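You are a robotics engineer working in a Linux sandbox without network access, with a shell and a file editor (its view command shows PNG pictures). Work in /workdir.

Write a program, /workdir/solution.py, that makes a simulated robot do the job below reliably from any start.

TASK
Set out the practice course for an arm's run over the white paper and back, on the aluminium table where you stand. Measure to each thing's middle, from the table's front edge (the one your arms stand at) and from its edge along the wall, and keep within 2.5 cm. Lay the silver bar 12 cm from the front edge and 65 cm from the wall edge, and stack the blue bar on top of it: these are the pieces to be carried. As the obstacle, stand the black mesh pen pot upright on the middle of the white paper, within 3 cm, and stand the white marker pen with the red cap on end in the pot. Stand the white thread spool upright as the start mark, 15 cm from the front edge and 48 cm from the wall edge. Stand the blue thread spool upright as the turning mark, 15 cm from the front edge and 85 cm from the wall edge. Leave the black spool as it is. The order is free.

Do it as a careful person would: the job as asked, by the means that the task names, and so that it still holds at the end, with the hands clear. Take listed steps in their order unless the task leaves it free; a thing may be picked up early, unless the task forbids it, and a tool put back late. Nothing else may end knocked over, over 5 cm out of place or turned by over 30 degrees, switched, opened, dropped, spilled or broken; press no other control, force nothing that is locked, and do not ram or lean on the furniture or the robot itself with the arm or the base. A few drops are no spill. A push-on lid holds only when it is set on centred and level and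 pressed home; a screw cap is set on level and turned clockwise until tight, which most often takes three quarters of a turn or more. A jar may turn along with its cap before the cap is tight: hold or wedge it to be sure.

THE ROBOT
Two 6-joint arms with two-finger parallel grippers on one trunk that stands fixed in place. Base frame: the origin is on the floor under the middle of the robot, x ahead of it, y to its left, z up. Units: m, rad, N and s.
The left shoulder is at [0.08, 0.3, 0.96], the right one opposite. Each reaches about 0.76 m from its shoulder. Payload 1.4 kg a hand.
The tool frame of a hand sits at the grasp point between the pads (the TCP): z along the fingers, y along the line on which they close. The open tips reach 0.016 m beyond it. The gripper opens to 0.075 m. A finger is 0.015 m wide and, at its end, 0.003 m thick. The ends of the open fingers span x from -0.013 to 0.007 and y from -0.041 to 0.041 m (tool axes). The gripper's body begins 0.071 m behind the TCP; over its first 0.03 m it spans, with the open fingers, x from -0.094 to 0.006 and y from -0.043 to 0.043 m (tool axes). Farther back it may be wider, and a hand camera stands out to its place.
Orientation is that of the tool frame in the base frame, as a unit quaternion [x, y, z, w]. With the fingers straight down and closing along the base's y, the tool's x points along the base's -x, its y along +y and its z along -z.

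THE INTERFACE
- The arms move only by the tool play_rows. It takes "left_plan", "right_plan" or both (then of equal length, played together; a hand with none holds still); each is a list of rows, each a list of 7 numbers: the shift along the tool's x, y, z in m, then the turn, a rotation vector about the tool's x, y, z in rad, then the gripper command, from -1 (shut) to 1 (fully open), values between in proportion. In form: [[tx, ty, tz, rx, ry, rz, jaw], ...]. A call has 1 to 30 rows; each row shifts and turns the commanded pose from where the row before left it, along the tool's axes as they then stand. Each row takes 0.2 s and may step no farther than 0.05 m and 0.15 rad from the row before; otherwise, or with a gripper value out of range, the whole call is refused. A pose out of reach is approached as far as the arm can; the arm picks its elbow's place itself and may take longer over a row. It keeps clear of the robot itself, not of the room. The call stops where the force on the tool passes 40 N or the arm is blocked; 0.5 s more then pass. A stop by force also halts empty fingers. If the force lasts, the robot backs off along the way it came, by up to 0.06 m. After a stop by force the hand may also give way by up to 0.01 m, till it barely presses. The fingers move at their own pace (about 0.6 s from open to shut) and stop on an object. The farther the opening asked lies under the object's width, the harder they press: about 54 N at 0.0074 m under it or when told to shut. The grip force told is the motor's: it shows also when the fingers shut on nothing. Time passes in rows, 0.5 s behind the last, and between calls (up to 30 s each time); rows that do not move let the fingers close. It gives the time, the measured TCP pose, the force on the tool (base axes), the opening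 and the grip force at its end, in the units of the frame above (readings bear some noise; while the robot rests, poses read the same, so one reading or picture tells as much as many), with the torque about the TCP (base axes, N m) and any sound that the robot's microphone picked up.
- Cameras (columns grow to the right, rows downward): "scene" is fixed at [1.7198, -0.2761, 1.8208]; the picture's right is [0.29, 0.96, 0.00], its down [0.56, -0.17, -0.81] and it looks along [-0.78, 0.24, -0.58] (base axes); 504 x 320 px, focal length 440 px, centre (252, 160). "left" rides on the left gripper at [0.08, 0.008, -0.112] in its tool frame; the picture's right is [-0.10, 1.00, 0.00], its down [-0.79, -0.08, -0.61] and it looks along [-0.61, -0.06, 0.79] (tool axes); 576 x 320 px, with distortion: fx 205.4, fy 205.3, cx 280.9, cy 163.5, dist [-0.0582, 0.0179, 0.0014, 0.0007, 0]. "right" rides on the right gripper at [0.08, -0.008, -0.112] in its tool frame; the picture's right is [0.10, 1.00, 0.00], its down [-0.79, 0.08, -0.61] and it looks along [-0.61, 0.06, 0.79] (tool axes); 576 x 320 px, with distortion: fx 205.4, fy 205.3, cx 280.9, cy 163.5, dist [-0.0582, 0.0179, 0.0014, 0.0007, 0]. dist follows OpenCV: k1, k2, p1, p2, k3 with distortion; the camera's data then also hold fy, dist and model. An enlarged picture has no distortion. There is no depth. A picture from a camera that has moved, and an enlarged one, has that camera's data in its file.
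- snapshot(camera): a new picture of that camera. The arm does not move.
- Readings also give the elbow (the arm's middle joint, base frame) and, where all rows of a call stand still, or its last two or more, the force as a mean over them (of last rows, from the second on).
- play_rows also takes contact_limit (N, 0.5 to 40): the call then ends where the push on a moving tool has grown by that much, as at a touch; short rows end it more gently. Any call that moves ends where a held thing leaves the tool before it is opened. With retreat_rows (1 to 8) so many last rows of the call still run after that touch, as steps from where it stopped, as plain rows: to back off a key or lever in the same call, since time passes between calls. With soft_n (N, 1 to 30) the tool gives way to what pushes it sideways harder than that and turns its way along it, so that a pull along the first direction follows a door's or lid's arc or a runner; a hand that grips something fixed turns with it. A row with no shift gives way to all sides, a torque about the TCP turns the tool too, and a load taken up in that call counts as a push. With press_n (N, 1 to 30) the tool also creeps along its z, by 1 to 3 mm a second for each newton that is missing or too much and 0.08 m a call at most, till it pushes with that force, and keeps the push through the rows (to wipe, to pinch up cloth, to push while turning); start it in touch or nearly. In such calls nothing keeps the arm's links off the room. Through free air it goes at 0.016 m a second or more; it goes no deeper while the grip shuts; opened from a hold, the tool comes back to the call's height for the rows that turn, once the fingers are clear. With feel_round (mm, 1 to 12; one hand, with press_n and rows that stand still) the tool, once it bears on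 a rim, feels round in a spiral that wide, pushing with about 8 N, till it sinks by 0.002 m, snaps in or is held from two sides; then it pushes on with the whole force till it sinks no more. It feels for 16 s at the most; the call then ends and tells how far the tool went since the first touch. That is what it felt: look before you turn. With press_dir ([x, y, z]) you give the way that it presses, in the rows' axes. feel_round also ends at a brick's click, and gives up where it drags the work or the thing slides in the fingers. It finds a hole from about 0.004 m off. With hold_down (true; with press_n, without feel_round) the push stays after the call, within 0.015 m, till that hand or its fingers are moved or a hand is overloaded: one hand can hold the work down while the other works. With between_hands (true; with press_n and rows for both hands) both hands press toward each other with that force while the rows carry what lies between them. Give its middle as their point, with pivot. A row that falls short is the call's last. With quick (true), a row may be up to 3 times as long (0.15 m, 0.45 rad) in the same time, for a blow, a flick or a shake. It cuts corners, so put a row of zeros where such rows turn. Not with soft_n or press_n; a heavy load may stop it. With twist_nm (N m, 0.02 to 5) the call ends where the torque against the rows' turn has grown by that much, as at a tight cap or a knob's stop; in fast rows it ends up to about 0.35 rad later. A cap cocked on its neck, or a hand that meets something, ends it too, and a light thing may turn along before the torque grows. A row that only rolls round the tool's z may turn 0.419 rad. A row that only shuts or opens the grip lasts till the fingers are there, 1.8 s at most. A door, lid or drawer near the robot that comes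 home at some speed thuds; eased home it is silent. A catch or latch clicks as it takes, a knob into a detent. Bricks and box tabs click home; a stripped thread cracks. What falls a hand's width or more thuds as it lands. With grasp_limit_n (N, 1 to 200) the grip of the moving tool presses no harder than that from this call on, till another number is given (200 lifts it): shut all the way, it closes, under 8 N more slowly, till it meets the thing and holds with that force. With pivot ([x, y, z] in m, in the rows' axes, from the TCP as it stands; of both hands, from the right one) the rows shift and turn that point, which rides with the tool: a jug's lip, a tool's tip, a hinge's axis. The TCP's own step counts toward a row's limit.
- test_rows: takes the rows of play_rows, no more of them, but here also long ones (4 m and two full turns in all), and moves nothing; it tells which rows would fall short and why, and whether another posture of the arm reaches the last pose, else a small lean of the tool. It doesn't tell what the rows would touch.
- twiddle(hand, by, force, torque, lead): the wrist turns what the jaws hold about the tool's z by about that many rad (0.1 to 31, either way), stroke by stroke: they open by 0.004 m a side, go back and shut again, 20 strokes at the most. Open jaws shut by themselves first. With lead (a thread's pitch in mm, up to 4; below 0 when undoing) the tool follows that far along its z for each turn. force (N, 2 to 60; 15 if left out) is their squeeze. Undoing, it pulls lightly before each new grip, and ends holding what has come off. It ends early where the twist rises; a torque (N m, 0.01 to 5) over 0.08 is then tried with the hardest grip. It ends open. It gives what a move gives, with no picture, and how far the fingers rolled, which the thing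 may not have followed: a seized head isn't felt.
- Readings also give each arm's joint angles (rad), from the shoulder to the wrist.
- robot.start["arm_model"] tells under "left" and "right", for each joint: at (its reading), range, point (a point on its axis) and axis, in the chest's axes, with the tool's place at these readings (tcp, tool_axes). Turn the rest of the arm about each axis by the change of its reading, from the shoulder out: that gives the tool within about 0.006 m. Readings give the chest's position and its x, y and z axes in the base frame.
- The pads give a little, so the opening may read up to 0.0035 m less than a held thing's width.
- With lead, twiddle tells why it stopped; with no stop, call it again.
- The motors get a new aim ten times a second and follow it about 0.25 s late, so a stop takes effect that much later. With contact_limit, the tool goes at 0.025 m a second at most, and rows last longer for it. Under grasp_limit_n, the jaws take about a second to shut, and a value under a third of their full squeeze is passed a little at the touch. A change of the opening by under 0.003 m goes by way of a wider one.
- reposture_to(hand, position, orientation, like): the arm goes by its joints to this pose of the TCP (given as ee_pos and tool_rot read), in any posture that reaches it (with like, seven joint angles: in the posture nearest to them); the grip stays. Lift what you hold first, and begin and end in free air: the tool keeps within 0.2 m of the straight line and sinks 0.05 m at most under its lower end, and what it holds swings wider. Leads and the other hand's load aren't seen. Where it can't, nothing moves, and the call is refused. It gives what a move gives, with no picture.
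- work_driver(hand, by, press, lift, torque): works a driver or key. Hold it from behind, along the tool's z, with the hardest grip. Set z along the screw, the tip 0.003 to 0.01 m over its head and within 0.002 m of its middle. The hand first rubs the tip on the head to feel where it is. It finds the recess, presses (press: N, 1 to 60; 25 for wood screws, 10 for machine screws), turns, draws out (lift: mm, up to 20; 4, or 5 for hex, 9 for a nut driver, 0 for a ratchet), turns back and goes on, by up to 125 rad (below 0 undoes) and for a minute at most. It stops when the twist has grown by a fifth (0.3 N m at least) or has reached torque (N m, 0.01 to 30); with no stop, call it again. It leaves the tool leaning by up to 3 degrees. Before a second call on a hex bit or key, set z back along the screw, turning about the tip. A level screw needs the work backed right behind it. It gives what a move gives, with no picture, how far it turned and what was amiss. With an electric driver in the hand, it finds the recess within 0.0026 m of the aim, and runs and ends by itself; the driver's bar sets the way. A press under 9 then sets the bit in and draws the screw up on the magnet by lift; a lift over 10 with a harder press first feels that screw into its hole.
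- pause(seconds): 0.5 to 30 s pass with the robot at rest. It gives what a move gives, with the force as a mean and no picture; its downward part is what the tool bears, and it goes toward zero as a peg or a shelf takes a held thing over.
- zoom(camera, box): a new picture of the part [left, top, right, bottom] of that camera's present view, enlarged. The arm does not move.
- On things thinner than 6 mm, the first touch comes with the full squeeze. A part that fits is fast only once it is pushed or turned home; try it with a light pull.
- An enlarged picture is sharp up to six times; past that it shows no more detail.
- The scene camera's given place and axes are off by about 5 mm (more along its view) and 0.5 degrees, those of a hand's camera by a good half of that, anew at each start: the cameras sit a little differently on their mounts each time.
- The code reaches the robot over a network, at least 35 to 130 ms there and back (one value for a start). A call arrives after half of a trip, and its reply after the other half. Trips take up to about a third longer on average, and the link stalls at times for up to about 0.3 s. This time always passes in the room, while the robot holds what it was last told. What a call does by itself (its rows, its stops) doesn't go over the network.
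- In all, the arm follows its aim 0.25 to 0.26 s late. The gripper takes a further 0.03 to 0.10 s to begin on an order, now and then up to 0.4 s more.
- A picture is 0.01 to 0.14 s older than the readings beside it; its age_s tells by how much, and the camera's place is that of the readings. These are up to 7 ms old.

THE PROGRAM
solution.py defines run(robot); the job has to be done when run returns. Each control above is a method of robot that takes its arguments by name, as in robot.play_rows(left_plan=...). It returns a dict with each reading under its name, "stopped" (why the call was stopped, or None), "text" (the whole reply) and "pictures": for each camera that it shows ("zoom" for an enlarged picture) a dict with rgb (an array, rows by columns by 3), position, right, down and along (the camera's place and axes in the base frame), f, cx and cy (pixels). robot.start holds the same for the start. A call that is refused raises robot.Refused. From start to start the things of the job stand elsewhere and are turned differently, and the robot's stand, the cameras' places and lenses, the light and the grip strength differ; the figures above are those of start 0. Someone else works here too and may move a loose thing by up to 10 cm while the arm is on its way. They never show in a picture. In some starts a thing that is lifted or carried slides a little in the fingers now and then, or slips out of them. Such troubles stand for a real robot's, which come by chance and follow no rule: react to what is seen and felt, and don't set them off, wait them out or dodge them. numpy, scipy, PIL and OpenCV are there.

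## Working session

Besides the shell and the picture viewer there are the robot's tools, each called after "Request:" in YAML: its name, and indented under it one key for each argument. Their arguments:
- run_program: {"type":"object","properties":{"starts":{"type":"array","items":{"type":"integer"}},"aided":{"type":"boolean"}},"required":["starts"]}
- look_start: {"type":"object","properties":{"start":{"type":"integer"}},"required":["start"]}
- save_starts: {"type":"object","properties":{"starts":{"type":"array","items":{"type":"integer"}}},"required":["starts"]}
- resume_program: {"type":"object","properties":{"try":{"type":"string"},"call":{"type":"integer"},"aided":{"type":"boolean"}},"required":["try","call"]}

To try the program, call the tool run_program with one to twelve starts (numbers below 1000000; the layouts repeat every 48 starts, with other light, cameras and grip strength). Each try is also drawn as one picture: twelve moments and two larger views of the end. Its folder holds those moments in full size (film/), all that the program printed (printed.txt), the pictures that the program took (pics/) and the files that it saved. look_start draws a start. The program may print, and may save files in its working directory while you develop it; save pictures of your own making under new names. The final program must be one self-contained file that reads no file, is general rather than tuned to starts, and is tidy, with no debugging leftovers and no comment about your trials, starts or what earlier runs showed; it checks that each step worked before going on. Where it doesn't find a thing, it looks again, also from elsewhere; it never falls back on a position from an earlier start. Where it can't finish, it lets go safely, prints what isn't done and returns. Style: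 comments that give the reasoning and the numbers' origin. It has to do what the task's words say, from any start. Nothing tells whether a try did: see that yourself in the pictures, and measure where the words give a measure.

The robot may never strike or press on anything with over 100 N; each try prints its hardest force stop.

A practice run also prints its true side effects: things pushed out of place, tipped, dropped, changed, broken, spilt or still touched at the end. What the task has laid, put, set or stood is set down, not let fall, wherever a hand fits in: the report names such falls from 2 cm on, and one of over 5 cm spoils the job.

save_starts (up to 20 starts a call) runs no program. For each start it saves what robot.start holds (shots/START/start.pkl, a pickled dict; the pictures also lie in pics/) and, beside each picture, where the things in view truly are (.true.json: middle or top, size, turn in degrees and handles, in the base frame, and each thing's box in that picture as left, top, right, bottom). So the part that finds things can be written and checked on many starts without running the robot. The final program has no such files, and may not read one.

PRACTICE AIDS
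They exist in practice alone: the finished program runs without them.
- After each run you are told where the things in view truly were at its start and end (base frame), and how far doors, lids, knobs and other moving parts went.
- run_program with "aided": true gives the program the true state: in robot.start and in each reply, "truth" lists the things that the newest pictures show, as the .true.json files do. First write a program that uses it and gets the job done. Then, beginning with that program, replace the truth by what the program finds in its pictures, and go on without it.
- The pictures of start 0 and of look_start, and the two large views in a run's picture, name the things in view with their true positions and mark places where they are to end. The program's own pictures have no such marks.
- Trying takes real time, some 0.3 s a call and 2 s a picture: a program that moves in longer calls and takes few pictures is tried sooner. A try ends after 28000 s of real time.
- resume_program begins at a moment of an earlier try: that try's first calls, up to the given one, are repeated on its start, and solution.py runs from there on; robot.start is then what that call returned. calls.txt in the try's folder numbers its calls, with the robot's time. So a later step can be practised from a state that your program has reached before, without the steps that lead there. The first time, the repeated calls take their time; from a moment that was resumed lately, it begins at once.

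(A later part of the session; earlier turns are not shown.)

View /tmp/x.png

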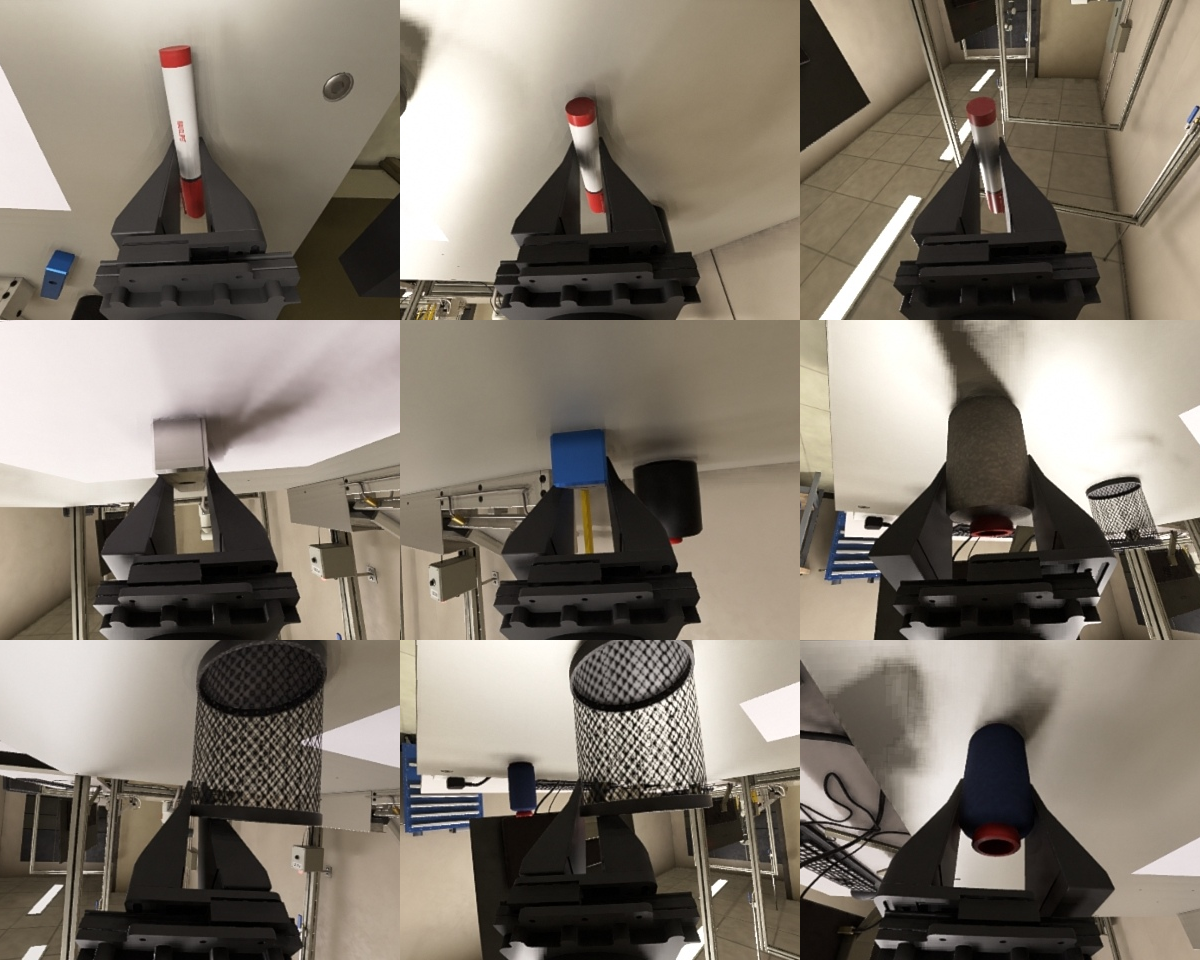

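```bash
cd /workdir; wc src/*.py dev/spy.py; cat build.sh; cat src/p1_model.py
```

```text
  327  1752 13291 src/p1_model.py
  395  2711 21225 src/p2_vision.py
  148  1011  8028 src/p3_calib.py
  480  3197 25546 src/p4_plan.py
  366  2039 17768 src/p5_act.py
   60   294  4495 dev/spy.py
 1776 11004 90353 total
#!/bin/bash
cd /workdir; cat src/p*.py > solution.py; if [ "$1" != final ]; then cat dev/spy.py >> solution.py; fi; python3 -c "import ast;ast.parse(open('solution.py').read())"; wc -l solution.py
"""Set out the practice course on the aluminium table.

The scene camera maps the table and the things on it.  A few pictures from the hand cameras
then tie that map to the arms, whose readings are some degrees off.  From there on the program
loops: look, choose a move that brings the course nearer to done, carry it out, look again.

Units are m, rad, N and s, in the robot's base frame.
"""
from collections import Counter
from contextlib import suppress
from dataclasses import dataclass, replace
from itertools import islice

import cv2
import numpy as np
from scipy.optimize import least_squares
from scipy.sparse.csgraph import dijkstra
from scipy.spatial.transform import Rotation

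DEG = np.pi / 180
UP = np.array([0.0, 0.0, 1.0])

# ---------------------------------------------------------------------------- the workplace

TABLE_Z = 0.85            # height of the table top
TABLE_WIDTH = 1.196       # from the wall edge to the free edge, where the monitor's desk begins

# The task's measures: (from the front edge, from the wall edge).
MARKS = {"silver bar": (0.12, 0.65), "white spool": (0.15, 0.48), "blue spool": (0.15, 0.85)}

# The bar feeder is bolted to the table.  Boxes round its channel and its chute, as
# (from the front edge: least, most; from the wall edge: least, most; height).
FEEDER = [(0.38, 1.0, 0.25, 0.345, 0.11), (0.47, 1.0, 0.0, 0.27, 0.32)]


# ---------------------------------------------------------------------------- geometry

def turn(axis, angle):
    """Rotation matrices about base axis 0, 1 or 2, for an angle or an array of angles."""
    angle = np.asarray(angle, float)
    i, j = (axis + 1) % 3, (axis + 2) % 3
    matrix = np.zeros(angle.shape + (3, 3))
    matrix[..., axis, axis] = 1
    matrix[..., i, i] = matrix[..., j, j] = np.cos(angle)
    matrix[..., j, i] = np.sin(angle)
    matrix[..., i, j] = -np.sin(angle)
    return matrix


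def rotation(vector):
    return Rotation.from_rotvec(vector).as_matrix()


def wrap(angle, period=2 * np.pi):
    return (angle + period / 2) % period - period / 2


def unit(vectors):
    return vectors / (np.linalg.norm(vectors, axis=-1, keepdims=True) + 1e-12)


def apart(points, others):
    """Distances as seen from above."""
    return np.linalg.norm((points - others)[..., :2], axis=-1)


def heading(yaw):
    return np.stack([np.cos(yaw), np.sin(yaw), np.zeros_like(yaw)], -1)


def grid(*axes):
    """All combinations of the given values, one to a row."""
    return np.stack(np.meshgrid(*axes, indexing="ij"), -1).reshape(-1, len(axes))


def lathe(*profile, count=32):
    """Corners of a round solid about z, from (radius, z) pairs."""
    circle = heading(np.linspace(0, 2 * np.pi, count, endpoint=False))
    return np.vstack([radius * circle + z * UP for radius, z in profile])


def cuboid(*size):
    return grid(*[(-length / 2, length / 2) for length in size])


@dataclass(frozen=True)
class Table:
    """The corner where the front edge meets the wall edge, and the way the table runs back."""
    corner: np.ndarray
    yaw: float

    def point(self, front, wall, height=0.0):
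        front, wall, height = (np.asarray(v, float)[..., None] for v in (front, wall, height))
        return (self.corner + front * heading(self.yaw) + wall * heading(self.yaw - np.pi / 2)
                + height * UP)

    def measure(self, points):
        """(from the front edge, from the wall edge, height) of points."""
        return (points - self.corner) @ turn(2, self.yaw) * [1, -1, 1]


def feeder_corners(table):
    return [table.point(*grid(box[:2], box[2:4], (0, box[4])).T) for box in FEEDER]


# ---------------------------------------------------------------------------- the things

STANDING, LYING = 0.0, np.pi / 2


@dataclass(frozen=True)
class Shape:
    """A thing's measures, about its middle, with z along its length (towards top or cap).

    parts are convex pieces as (colour cue, corners, number of outline points to look at);
    the first part is the one by which the thing is spotted.  rests are the ways in which it
    can come to rest on the table, the usual one first.  period is the turn after which it
    looks the same again.
    """
    radius: float
    length: float
    parts: tuple
    rests: tuple
    period: float = 2 * np.pi


def spool(radius, cue, rests=(STANDING, LYING)):
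    """90 mm high: thread with a rounded foot and a shoulder, and a red core that stands out."""
    core = lathe((0.0125, 0.037), (0.0138, 0.042), (0.013, 0.045))
    thread = lathe((radius - 0.002, -0.042), (radius, -0.038), (radius - 0.0003, 0.031),
                   (0.016, 0.0385))
    return Shape(radius, 0.09, (("red", core, 20), (cue, thread, 44)), rests)


# All measures are taken from enlarged pictures.  The bars have 2 mm chamfers and a cross hole.
BAR = np.vstack([cuboid(*(np.array([0.021, 0.021, 0.101]) + 0.004 * axis)) for axis in np.eye(3)])
BAR_TOP = grid([-0.0125], (-0.0108, 0.0108), (-0.051, 0.051))
BAR_HOLE = lathe((0.005, 0.0), count=16)[:, ::-1] + [-0.0125, 0, 0.014]
SHAPES = {
    "paper": Shape(0.177, 0.0, (("paper", cuboid(0.216, 0.279, 0.0), 80),), (STANDING,), np.pi),
    "black spool": spool(0.0355, "dark", (STANDING,)),
    "blue spool": spool(0.0225, "navy"),
    "blue bar": Shape(0.0125, 0.105, (("blue", BAR, 48),), (LYING,), np.pi),
    "marker": Shape(0.009, 0.135, (
        ("red", lathe((0.0092, 0.021), (0.0092, 0.0626), (0.0079, 0.0675)), 24),
        ("red", lathe((0.0083, -0.0675), (0.0083, -0.06)), 10),
        ("any", lathe((0.0084, -0.06), (0.0084, 0.021)), 28)), (LYING,)),
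    "white spool": spool(0.0285, "any"),
    "pot": Shape(0.04, 0.098, (
        ("dark", lathe((0.04, -0.049), (0.04, -0.0405)), 36),
        ("dark", lathe((0.0405, 0.0425), (0.0405, 0.049)), 36)), (STANDING, LYING)),
    # Bare metal mirrors the room, so its faces have no colour of their own; only its hole has.
    "silver bar": Shape(0.0125, 0.105, (("dark", BAR_HOLE, 12), ("any", BAR_TOP, 36),
                                        ("any", BAR, 40)), (LYING,)),
}


@dataclass(frozen=True, eq=False)
class Thing:
    """Where a thing is.  Its length leans by lean from upright towards yaw."""
    name: str
    centre: np.ndarray
    yaw: float
    lean: float

    @property
    def shape(self):
        return SHAPES[self.name]

    @property
    def lying(self):
        return self.lean == LYING

    @property
    def axes(self):
        return turn(2, self.yaw) @ turn(1, self.lean)

    def parts(self):
        return [(cue, corners @ self.axes.T + self.centre, count)
                for cue, corners, count in self.shape.parts]

    def corners(self):
        return np.vstack([corners for _, corners, _ in self.parts()])

    def shifted(self, x, y, yaw=0.0, z=0.0):
        return replace(self, centre=self.centre + [x, y, z], yaw=self.yaw + yaw)

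    def away(self, other):
        return apart(self.centre, other.centre)

    def distance(self, points):
        """How far points are outside the thing; below 0 inside.  The pot is an open tube."""
        x, y, z = np.moveaxis((points - self.centre) @ self.axes, -1, 0)
        across = np.maximum(abs(x), abs(y)) if "bar" in self.name else np.hypot(x, y)
        across = across - self.shape.radius
        if self.name == "pot":
            across = abs(across + 0.001) - 0.0015
        along = abs(z) - self.shape.length / 2
        return np.hypot(across.clip(0), along.clip(0)) + np.maximum(across, along).clip(None, 0)


def on_top(thing):
    """Whether the thing is a bar that lies on the other one."""
    return "bar" in thing.name and thing.centre[2] > TABLE_Z + 2 * thing.shape.radius


def in_pot(thing):
    return thing.name == "marker" and not thing.lying


def rides(thing):
    """Whether the thing is on or in another."""
    return on_top(thing) or in_pot(thing)


def bears(other, thing):
    """Whether the other thing is a bar that lies under the thing's middle."""
    return "bar" in other.name and other.distance(thing.centre - 2 * thing.shape.radius * UP) < 0


def resting(name, place, yaw, lean):
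    """The thing at rest on the table at place (x, y)."""
    shape = SHAPES[name]
    height = shape.radius if lean == LYING else shape.length / 2
    return Thing(name, np.array([place[0], place[1], TABLE_Z + height]), yaw, lean)


# ---------------------------------------------------------------------------- the arms

# Links as robot.start["arm_model"] gives them: a turntable, three joints with parallel axes,
# then a wrist whose two axes meet at WRIST (tool axes, from the TCP).
SHOULDER_OUT, SHOULDER_Z = 0.02, 0.96
UPPER_ARM, FOREARM, WRIST_LINK = 0.264, 0.2522, 0.074
ELBOW_STRAIGHT = 0.2403   # the elbow's reading with the arm stretched
WRIST = np.array([-0.044, 0.0, -0.1663])
FINGERS_DOWN = np.diag([-1.0, 1.0, -1.0])
JOINTS = [0, 1, 3, 4, 5, 6]   # the readings list a seventh joint that this arm lacks
OPENING = 0.075


def tool_axes(poses):
    """Tool axes of poses (x, y, z, yaw, tilt): the fingers lean by tilt from down towards yaw.

    The line on which they close is always level, so that they square up whatever they grip.
    """
    return turn(2, poses[..., 3]) @ turn(1, -poses[..., 4]) @ FINGERS_DOWN


class Arm:
    """Kinematics of one arm, and its errors.

    A joint's true angle is its reading plus its offset, and the whole arm is off by shift.
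    """

    def __init__(self, side, model):
        self.side = side
        self.sign = 1 if side == "left" else -1     # the arms are mirror images
        self.foot = np.array([*model["point"][0][:2], 0.0])
        self.limits = np.array(model["range"])[JOINTS]
        self.offsets = np.zeros(6)
        self.shift = np.zeros(3)
        self.mount = np.zeros(6)    # the hand camera's turn and shift on its mount, tool axes

    def links(self, angles):
        """Places of the shoulder, the elbow, the forearm's end and the wrist."""
        outward = heading(-self.sign * angles[..., 0])
        pitch = np.cumsum(angles[..., 1:4], -1) - [0, ELBOW_STRAIGHT, 0]
        places = [self.foot + SHOULDER_OUT * outward + SHOULDER_Z * UP]
        for i, length in enumerate((UPPER_ARM, FOREARM, WRIST_LINK)):
            lean = pitch[..., i, None]
            places.append(places[-1] + length * (np.sin(lean) * outward + np.cos(lean) * UP))
        return places

    def forward(self, angles):
        """TCP and tool axes for joint angles."""
        axes = (turn(2, -self.sign * angles[..., 0]) @ turn(1, angles[..., 1:4].sum(-1) - np.pi)
                @ turn(0, self.sign * (angles[..., 4] - np.pi / 2))
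                @ turn(2, self.sign * angles[..., 5]) @ FINGERS_DOWN)
        return self.links(angles)[-1] - axes @ WRIST, axes

    def inverse(self, tcp, axes):
        """Joint angles for tool poses, and the slack left in the tightest joint (below 0: none)."""
        wrist = tcp + axes @ WRIST - self.foot
        bearing = np.arctan2(wrist[..., 1], wrist[..., 0])
        local = turn(2, -bearing) @ axes @ FINGERS_DOWN
        pitch = np.arctan2(local[..., 0, 2], local[..., 2, 2]) + np.pi
        out = np.hypot(wrist[..., 0], wrist[..., 1]) - SHOULDER_OUT - WRIST_LINK * np.sin(pitch)
        high = wrist[..., 2] - SHOULDER_Z - WRIST_LINK * np.cos(pitch)
        cosine = (out ** 2 + high ** 2 - UPPER_ARM ** 2 - FOREARM ** 2) / (2 * UPPER_ARM * FOREARM)
        bend = np.arccos(np.clip(cosine, -1, 1))
        shoulder = np.arctan2(out, high) - np.arctan2(FOREARM * np.sin(bend),
                                                      UPPER_ARM + FOREARM * np.cos(bend))
        angles = np.stack([
            -self.sign * bearing, shoulder, bend + ELBOW_STRAIGHT,
            wrap(pitch - shoulder - bend - ELBOW_STRAIGHT),
            np.pi / 2 - self.sign * np.arcsin(np.clip(local[..., 1, 2], -1, 1)),
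            self.sign * np.arctan2(local[..., 1, 0], local[..., 1, 1])], -1)
        reading = angles - self.offsets
        slack = np.minimum(reading - self.limits[:, 0], self.limits[:, 1] - reading).min(-1)
        # An elbow within 0.2 rad of straight adds under 3 mm of reach and follows poorly.  A wrist
        # bent far sideways brings two axes into line, and makes a stretched arm sway.
        sideways = abs(angles[..., 4] - np.pi / 2)
        elbow = np.minimum(bend, bend - self.offsets[2]) - 0.2 - (sideways - 0.4).clip(0)
        return angles, np.min([slack, elbow, 1.15 - sideways], 0)

    def slack(self, poses):
        return self.inverse(poses[..., :3] - self.shift, tool_axes(poses))[1]

    def bearing(self, points):
        return np.arctan2(points[..., 1] - self.foot[1], points[..., 0] - self.foot[0])

    def out_to(self, points):
        return apart(points, self.foot)

    def read(self, reply):
        """TCP and tool axes as the motors tell them."""
        return (np.array(reply[self.side + "_ee_pos"]),
                Rotation.from_quat(reply[self.side + "_tool_rot"]).as_matrix())

    def true(self, tcp, axes):
        """Where the tool truly is when it reads as given."""
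        tcp, axes = self.forward(self.inverse(tcp, axes)[0] + self.offsets)
        return tcp + self.shift, axes

    def command(self, tcp, axes):
        """What the tool must read to be truly as given."""
        return self.forward(self.inverse(tcp - self.shift, axes)[0] - self.offsets)
```

```bash
cd /workdir; cat src/p2_vision.py
```

```text
# ---------------------------------------------------------------------------- pictures

# The step across an outline that counts as a full match, for each colour cue.
FULL_CONTRAST = {"red": 0.2, "blue": 0.15, "navy": 0.2, "dark": 0.35, "paper": 0.12, "any": 0.12}

# Convex pieces of the gripper, in tool axes, measured in enlarged scene pictures.  A finger is a
# three-cornered plate; its corners are (x, thickness outward from its inner face, z).
FINGER = np.array([(x, y * thick, z) for x, z, thick in (
    (0.0076, 0.016, 0.003), (-0.005, 0.016, 0.003), (-0.047, -0.035, 0.013),
    (0.0076, -0.071, 0.029), (-0.094, -0.05, 0.029), (-0.094, -0.071, 0.029)) for y in (0, 1)])
PALM = grid((-0.094, 0.008), (-0.05, 0.05), (-0.11, -0.058))


def fingers(opening):
    return [(FINGER + [0, opening / 2, 0]) * [1, side, 1] for side in (-1, 1)]


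def arm_pieces(arm, readings):
    """Convex pieces that enclose an arm and its hand."""
    tcp, axes = arm.true(*arm.read(readings))
    joints = arm.links(arm.inverse(tcp, axes)[0])
    hand = fingers(readings[arm.side + "_grip_width"]) + [
        PALM, grid((-0.08, 0), (-0.035, 0.035), (-0.2, -0.1)), grid((0, 0.1), (-0.02, 0.02), (-0.135, -0.105))]
    return ([piece @ axes.T + tcp for piece in hand]
            + [np.vstack([cuboid(0.07, 0.07, 0.07) + end for end in link]) for link in zip(joints, joints[1:])])


def sample(image, pixels):
    """Interpolated values of an image at an array of (column, row) pairs."""
    flat = pixels.reshape(-1, 2).astype(np.float32)
    padded = np.resize(flat, (len(flat) // 1024 + 1, 1024, 2))    # remap wants a 2-D block
    values = cv2.remap(image, padded, None, cv2.INTER_LINEAR, borderMode=cv2.BORDER_REPLICATE)
    return values.reshape(-1, *image.shape[2:])[:len(flat)].reshape(
        pixels.shape[:-1] + image.shape[2:])


def outline(corners, eye, count):
    """Evenly spaced points on a convex solid's outline as seen from eye, with its tangents."""
    rays = corners - eye
    ahead = unit(rays.mean(0))
    across = unit(np.cross(ahead, np.eye(3)[np.abs(ahead).argmin()]))
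    flat = rays @ np.stack([across, np.cross(ahead, across)], 1) / (rays @ ahead)[:, None]
    hull = cv2.convexHull(flat.astype(np.float32), returnPoints=False)[:, 0]
    hull = np.r_[hull, hull[0]]
    walked = np.r_[0, np.cumsum(np.linalg.norm(np.diff(flat[hull], axis=0), axis=1))]
    stops = (np.arange(count) + 0.5) / count * walked[-1]
    side = np.searchsorted(walked, stops) - 1
    share = (stops - walked[side]) / (walked[side + 1] - walked[side])
    along = corners[hull[side + 1]] - corners[hull[side]]
    return corners[hull[side]] + share[:, None] * along, unit(along)


class View:
    """A picture with its camera.  place and axes are the best known; given holds the told ones."""

    def __init__(self, picture):
        self.rgb = np.asarray(picture["rgb"], np.float32)
        self.size = np.array(self.rgb.shape[1::-1])
        axes = np.stack([picture["right"], picture["down"], picture["along"]], 1)
        self.given = np.array(picture["position"], float), Rotation.from_matrix(axes).as_matrix()
        self.place, self.axes = self.given
        self.focal = np.array([picture["f"], picture.get("fy", picture["f"])])
        self.middle = np.array([picture["cx"], picture["cy"]])
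        self.distortion = picture.get("dist")
        self.blind = np.zeros(self.rgb.shape[:2], np.uint8)
        self.cues = {}

    def cue(self, name, blur=0.7):
        """A map of how red, blue, dark or paper-like the picture is.

        All are ratios, so that exposure drops out, and only their steps are used, so that a
        colour cast drops out too.  12 grey levels are added to calm the grain in the dark.
        """
        if (name, blur) not in self.cues and blur > 0.7:
            self.cues[name, blur] = cv2.GaussianBlur(self.cue(name), (0, 0), blur)
        elif (name, blur) not in self.cues:
            image = cv2.GaussianBlur(self.rgb, (0, 0), 0.7) + 12
            red, green, blue = image.transpose(2, 0, 1)
            if name == "red":       # orange and yellow have far more green than blue
                values = np.maximum(red - green - np.abs(green - blue), 0) / (red + green)
            elif name == "blue":
                values = np.maximum((blue - red) / (blue + red), -0.05)
            elif name == "navy":    # blue where it is lit, black where it is not
                values = self.cue("blue") + 0.4 * self.cue("dark")
            elif name == "dark":
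                values = -np.log(red + green + blue)
            elif name == "paper":   # lighter than the table, and bluer even than its glare
                values = 2 * np.log(blue / green) + 0.5 * np.log(green)
            else:
                values = np.log(image) / np.sqrt(3, dtype=np.float32)
            self.cues[name, blur] = values
        return self.cues[name, blur]

    def contrast(self, name, inside, outside, blur=0.7):
        """The step of a cue from pixels inside an outline to pixels outside; 1 is a full match."""
        step = sample(self.cue(name, blur), inside) - sample(self.cue(name, blur), outside)
        return (np.linalg.norm(step, axis=-1) if name == "any" else step) / FULL_CONTRAST[name]

    def match(self, name, pixels, normals, hidden, blur):
        """How well outlines, one to a row, lie on steps of a cue: about 1 where they do."""
        step = self.contrast(name, pixels - 1.6 * blur * normals, pixels + 1.6 * blur * normals, blur)
        return np.where(self.clear(pixels, hidden), np.tanh(step) + 0.1 * step.clip(0, 4), 0.2).mean(1)

    def pixels(self, points, place=None, axes=None):
        if place is None:
            place, axes = self.place, self.axes
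        local = (points - place) @ axes
        flat = local[..., :2] / np.maximum(local[..., 2:], 1e-3)
        if self.distortion is not None:     # OpenCV's model, held steady outside the picture
            k1, k2, p1, p2, k3 = self.distortion
            x, y = flat[..., 0], flat[..., 1]
            r2 = np.minimum(x * x + y * y, 4)
            gain = 1 + r2 * (k1 + r2 * (k2 + r2 * k3))
            flat = np.stack([x * gain + 2 * p1 * x * y + p2 * (r2 + 2 * x * x),
                             y * gain + p1 * (r2 + 2 * y * y) + 2 * p2 * x * y], -1)
        return flat * self.focal + self.middle

    def in_front(self, points):
        return ((points - self.place) @ self.axes[:, 2]).min() > 0.015

    def clear(self, pixels, hidden):
        """Whether pixels lie in the picture and are not marked in hidden."""
        return ((pixels > 1) & (pixels < self.size - 2)).all(-1) & (sample(hidden, pixels) == 0)

    def cover(self, mask, corners, grow):
        """Mark a convex solid in mask, with grow pixels to spare."""
        if self.in_front(corners):
            hull = cv2.convexHull(np.clip(self.pixels(corners), -3000, 3000).astype(np.float32))
            hull = np.round(hull).astype(np.int32)
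            cv2.fillConvexPoly(mask, hull, 1)
            cv2.polylines(mask, [hull], True, 1, 2 * grow + 1)

    def hidden_by(self, others, behind=None):
        """Mask of the pixels that are blind or show other things (those before behind, if given)."""
        mask = self.blind.copy()
        for other in others:
            nearer = behind is None or behind.name == "paper" or (
                np.linalg.norm(other.centre - self.place) < np.linalg.norm(behind.centre - self.place))
            if nearer and other.name != "paper":
                self.cover(mask, other.corners(), 1)
        return mask

    def traced(self, corners, count):
        """Points on a solid's outline, their pixels and the outward normals there."""
        points, tangents = outline(corners, self.place, count)
        pixels = self.pixels(points)
        normals = unit(self.pixels(points + 1e-4 * tangents) - pixels)[:, ::-1] * [1, -1]
        normals *= np.sign(((pixels - pixels.mean(0)) * normals).sum())
        return points, pixels, normals


class HandView(View):
    """A hand camera's picture, with the readings that it was taken at."""

    def __init__(self, picture, arm, reply):
        super().__init__(picture)
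        self.arm = arm
        self.tcp, tool = arm.read(reply)
        self.angles = arm.inverse(self.tcp, tool)[0]
        self.mounted = tool.T @ (self.place - self.tcp), tool.T @ self.axes
        # The mount is up to 3 mm off, which is 6 pixels at the fingers.
        for piece in fingers(reply[arm.side + "_grip_width"]) + [PALM]:
            self.cover(self.blind, piece @ tool.T + self.tcp, 6)
        self.place, self.axes = self.camera(arm.offsets, arm.shift, arm.mount)

    def camera(self, offsets, shift, mount):
        """The camera's place and axes, if the arm has these errors."""
        tcp, tool = self.arm.forward(self.angles + offsets)
        return (tcp + shift + tool @ (self.mounted[0] + mount[3:]),
                tool @ rotation(mount[:3]) @ self.mounted[1])


def tiles(view):
    """Boxes of the scene picture that cover the workplace, enlarged to about 1.4 mm a pixel."""
    points = grid(np.arange(0.25, 0.92, 0.03), np.arange(-0.52, 0.86, 0.03), (TABLE_Z, TABLE_Z + 0.12))
    pixels = view.pixels(points)
    pixels = pixels[view.clear(pixels, view.blind)]
    depth = np.mean((points - view.place) @ view.axes[:, 2])
    size = view.size / min(6, depth / view.focal[0] / 0.0014)
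    low, high, overlap = pixels.min(0), pixels.max(0), 0.12 * size
    counts = np.ceil((high - low - overlap) / (size - overlap)).astype(int)
    corners = grid(*map(np.linspace, low, high - size, counts)).clip(0, view.size - size)
    return [np.r_[corner, corner + size].tolist() for corner in corners
            if (abs(pixels - corner - size / 2) < (size - overlap) / 2).all(1).any()]


def stitch(pictures):
    """One picture from equally enlarged ones.  Their exposures differ, so the seams are faded."""
    middles = np.array([[p["cx"], p["cy"]] for p in pictures])
    middle = middles.max(0)
    height, width = pictures[0]["rgb"].shape[:2]
    size = tuple(np.ceil(middle - middles.min(0) + [width, height]).astype(int))
    rows, columns = np.ogrid[:height, :width]
    fade = (np.minimum(rows + 1, height - rows).clip(0, 30)
            * np.minimum(columns + 1, width - columns).clip(0, 30))[..., None]
    total = 0
    for picture, own in zip(pictures, middles):
        scale = pictures[0]["f"] / picture["f"]
        weighed = np.dstack([picture["rgb"] * fade, fade]).astype(np.float32)
        total = total + cv2.warpAffine(weighed, np.c_[scale * np.eye(2), middle - scale * own], size)
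    view = View({**pictures[0], "cx": middle[0], "cy": middle[1],
                 "rgb": total[..., :3] / np.maximum(total[..., 3:], 1e-3)})
    view.blind = cv2.dilate((total[..., 3] < 0.5).astype(np.uint8), np.ones((13, 13), np.uint8))
    return view


# ---------------------------------------------------------------------------- finding things

@dataclass
class Edges:
    """Edges found for a thing's outline: its points (own axes), and pixels and normals seen."""
    points: np.ndarray
    pixels: np.ndarray
    normals: np.ndarray
    support: float      # share of the visible outline that has an edge right at it
    visible: float      # share of the outline that is in view

    def misfit(self, view, thing, place=None, axes=None):
        """How many pixels each edge lies off the outline."""
        points = self.points @ thing.axes.T + thing.centre
        return ((view.pixels(points, place, axes) - self.pixels) * self.normals).sum(1)


def find_edges(view, thing, hidden, reach):
    """Seek the thing's edges across its expected outline, up to reach pixels either way."""
    found, supports, visibles = [(np.zeros((0, 3)), np.zeros((0, 2)), np.zeros((0, 2)))], [], []
    for cue, corners, count in thing.parts():
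        if not view.in_front(corners):
            visibles.append(0.0)
            continue
        points, pixels, normals = view.traced(corners, count)
        # A camera's error changes an outline's size by up to 3 %, which counts on large ones.
        slack = 0.015 * np.ptp(pixels, axis=0).clip(0, 200).mean()
        steps = np.arange(-reach - slack, reach + slack, 0.5)
        across = normals[:, None]
        line = pixels[:, None] + steps[:, None] * across
        strength = view.contrast(cue, line - across, line + across)
        best = (strength.clip(0, 3) * np.exp(-0.5 * (steps / steps[0]) ** 2)).argmax(1)
        best = best.clip(1, len(steps) - 2)
        rows = np.arange(count)
        for _ in range(2):      # the nearness weight must not pull the edge off its crest
            best += np.sign(strength[rows, best + 1] - strength[rows, best - 1]).astype(int) * (
                np.maximum(strength[rows, best + 1], strength[rows, best - 1]) > strength[rows, best])
            best = best.clip(1, len(steps) - 2)
        before, peak, after = (strength[rows, best + i] for i in (-1, 0, 1))
        offset = steps[best] + (0.25 * (after - before)
                                / np.maximum(2 * peak - before - after, 1e-6)).clip(-0.5, 0.5)
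        edge = pixels + offset[:, None] * normals
        visible = view.clear(pixels, hidden) & view.clear(edge + normals, hidden)
        good = visible & (peak > 0.3) & (peak >= np.maximum(before, after))
        found.append(((points[good] - thing.centre) @ thing.axes, edge[good], normals[good]))
        visibles.append(visible.mean())
        supports.append((good & (np.abs(offset) < 1.5 + slack)).mean())
    return Edges(*map(np.vstack, zip(*found)), sum(supports) / max(sum(visibles), 1e-6),
                 float(np.mean(visibles)))


@dataclass
class Fit:
    """A thing as fitted to pictures."""
    thing: Thing
    support: float      # share of the visible outline that has an edge right at it
    visible: float      # how much outline is in view: 1 for each picture that shows all of it

    @property
    def trust(self):
        """From 0 to 1; a thing that is mostly hidden is trusted less."""
        return self.support * min(1.0, self.visible / 0.5)

    @property
    def evidence(self):
        """For choosing among fits: by chance alone, edges support up to half of an outline."""
        return self.visible * (self.support - 0.5)


def slide(views, masks, thing, reaches):
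    """Slide and turn a thing till its outline lies on the edges found within so many pixels."""
    # The weak pull on the step holds whatever the pictures leave free, like a spool's yaw.
    # A lone hand camera may be a few millimetres too high or low, so the height gives a little.
    spread = np.array([0.02, 0.02, 0.3, 0.003 if isinstance(views[0], HandView) else 1e-5])
    for reach in reaches:
        found = [find_edges(view, thing, mask, reach) for view, mask in zip(views, masks)]
        seen = [(view, edges) for view, edges in zip(views, found) if len(edges.points) >= 10]
        if not seen:
            break

        def residuals(scaled):
            moved = thing.shifted(*scaled * spread)
            return np.concatenate([edges.misfit(view, moved) for view, edges in seen] + [scaled])

        fit = least_squares(residuals, np.zeros(4), loss="cauchy", f_scale=max(0.8, reach / 4))
        thing = thing.shifted(*fit.x * spread)
    visible = sum(edges.visible for edges in found)
    return Fit(thing, sum(edges.support * edges.visible for edges in found) / max(visible, 1e-6), visible)


def refine(views, thing, others):
    """The best fit near a thing's supposed place.  A wide search comes second, as it can stray."""
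    masks = [view.hidden_by(others, thing) for view in views]
    near = slide(views, masks, thing, (4, 3, 3))
    if near.support > 0.9:
        return near
    return max(near, slide(views, masks, thing, (9, 6, 4, 3, 3)), key=lambda fit: fit.support)


def search(view, name, hidden, area):
    """Try a thing at all places that area admits, in all its rests; give the best few."""
    shape = SHAPES[name]
    spacing, blur, turn_step = (0.008, 4, 4 * DEG) if name == "paper" else (0.004, 1.5, 7.5 * DEG)
    places = grid(np.arange(0.2, 0.95, spacing), np.arange(-0.6, 0.8, spacing), [TABLE_Z])
    places = places[area(places)]
    places = places[view.clear(view.pixels(places), view.blind * 0) & ((places - view.place) @ view.axes[:, 2] > 0.05)]
    if len(places) == 0:
        return []
    # Skip the places where the thing's first part would not stand out from its surroundings.
    cue, spot = shape.parts[0][:2]
    width = np.sort(np.ptp(spot, axis=0))[1] * view.focal[0] / np.linalg.norm(
        places.mean(0) - view.place)
    lively = view.cue(cue, round(width / 5, 1)) - view.cue(cue, round(width, 1))
    lively = (lively > 0.25 * FULL_CONTRAST[cue]).astype(np.uint8) * (view.blind == 0)
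    # An outline changes little while the thing stays within a cell of 0.2 m.
    cells = np.floor(places / 0.2).astype(int) @ [1, 100, 0]
    shifts, tried = places * [1, 1, 0], []
    for lean in shape.rests:
        for yaw in np.arange(0, shape.period, turn_step) if lean or name == "paper" else [0.0]:
            parts = resting(name, (0, 0), yaw, lean).parts()
            likely = view.clear(view.pixels(shifts + parts[0][1].mean(0)), 1 - lively)
            for cell in np.unique(cells[likely]):
                batch = shifts[likely & (cells == cell)]
                score = 0
                for cue, corners, count in parts:
                    points, _, normals = view.traced(corners + batch.mean(0), count // 2)
                    pixels = view.pixels(points + (batch - batch.mean(0))[:, None])
                    score = score + view.match(cue, pixels, normals, hidden, blur)
                tried.append((score.max(), resting(name, batch[score.argmax()], yaw, lean)))
    picks = []
    for _, thing in sorted(tried, key=lambda pair: -pair[0]):
        if len(picks) < 8 and not any(
                pick.lean == thing.lean and pick.away(thing) < 0.01
                and abs(wrap(pick.yaw - thing.yaw)) < 0.2 for pick in picks):
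            picks.append(thing)
    return picks


def locate(views, name, others, expected, area):
    """Find a thing where it is expected, or else in area, if one is given.  None if it is not seen."""
    def fitted(guess, views=views):
        fit = refine(views, guess, others)
        if on_top(fit.thing):   # a single view tells no heights
            possible = len(views) > 1 or any(bears(other, fit.thing) for other in others)
        else:                   # two things cannot share a place: a like outline there is the other's
            possible = not any(fit.thing.away(other) < 0.7 * (guess.shape.radius + other.shape.radius)
                               for other in others if "paper" not in (name, other.name) and not rides(other))
        # Seen from one side, a half-hidden standing thing can pass for a toppled one.
        return replace(fit, support=possible * fit.support - 0.1 * (guess.lean != guess.shape.rests[0]))

    fits = []
    if expected and expected.lean in expected.shape.rests:
        fit = fitted(expected)
        # A long thing's sides fit just as well when it has slid lengthwise; only its ends tell.
        for slid in (-0.02, 0.02) if expected.lying and fit.support < 0.85 else ():
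            rival = fitted(expected.shifted(*slid * heading(expected.yaw)[:2]))
            fit = rival if rival.trust > fit.trust + 0.08 else fit
        if fit.trust >= 0.7:
            return fit.thing
        fits.append(fit)
    for view in views if area else ():
        found = [fitted(guess, [view]) for guess in search(view, name, view.hidden_by(others), area)]
        for fit in sorted((fit for fit in found if fit.trust > 0.5), key=lambda fit: -fit.evidence)[:3]:
            guess = resting(name, fit.thing.centre, fit.thing.yaw, fit.thing.lean)
            fits.append(fitted(guess))
            if name == "blue bar":      # it would look the same from here if it lay on the other bar
                sight = view.place - guess.centre
                fits.append(fitted(replace(guess, centre=guess.centre + 2 * guess.shape.radius * sight / sight[2])))
    fits = [fit for fit in fits if area and fit.trust >= 0.58]
    return max(fits, key=lambda fit: fit.evidence).thing if fits else None


def marker_in_pot(view, pot):
    """The marker as it leans on the pot's rim, known by its cap, or None."""
    tried = []
    for yaw, lean, aside in grid(np.arange(0, 360, 10) * DEG, np.arange(5, 36, 6) * DEG, (-0.012, 0, 0.012)):
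        marker = Thing("marker", pot.centre, yaw, lean)
        inside = np.sqrt((pot.shape.radius - 0.011) ** 2 - aside ** 2)
        at_rim = pot.centre + turn(2, yaw) @ [inside, aside, pot.shape.length / 2]
        over_middle = 0.092 / np.cos(lean) - marker.shape.length / 2    # the pot is 92 mm deep for it
        marker = replace(marker, centre=at_rim - over_middle * marker.axes[:, 2])
        cue, cap, count = marker.parts()[0]
        if view.in_front(cap):
            _, pixels, normals = view.traced(cap, count)
            tried.append((view.match(cue, pixels[None], normals, view.blind, 1.0)[0], marker))
    score, marker = max(tried, key=lambda pair: pair[0], default=(0, None))
    return marker if score > 0.6 else None
```

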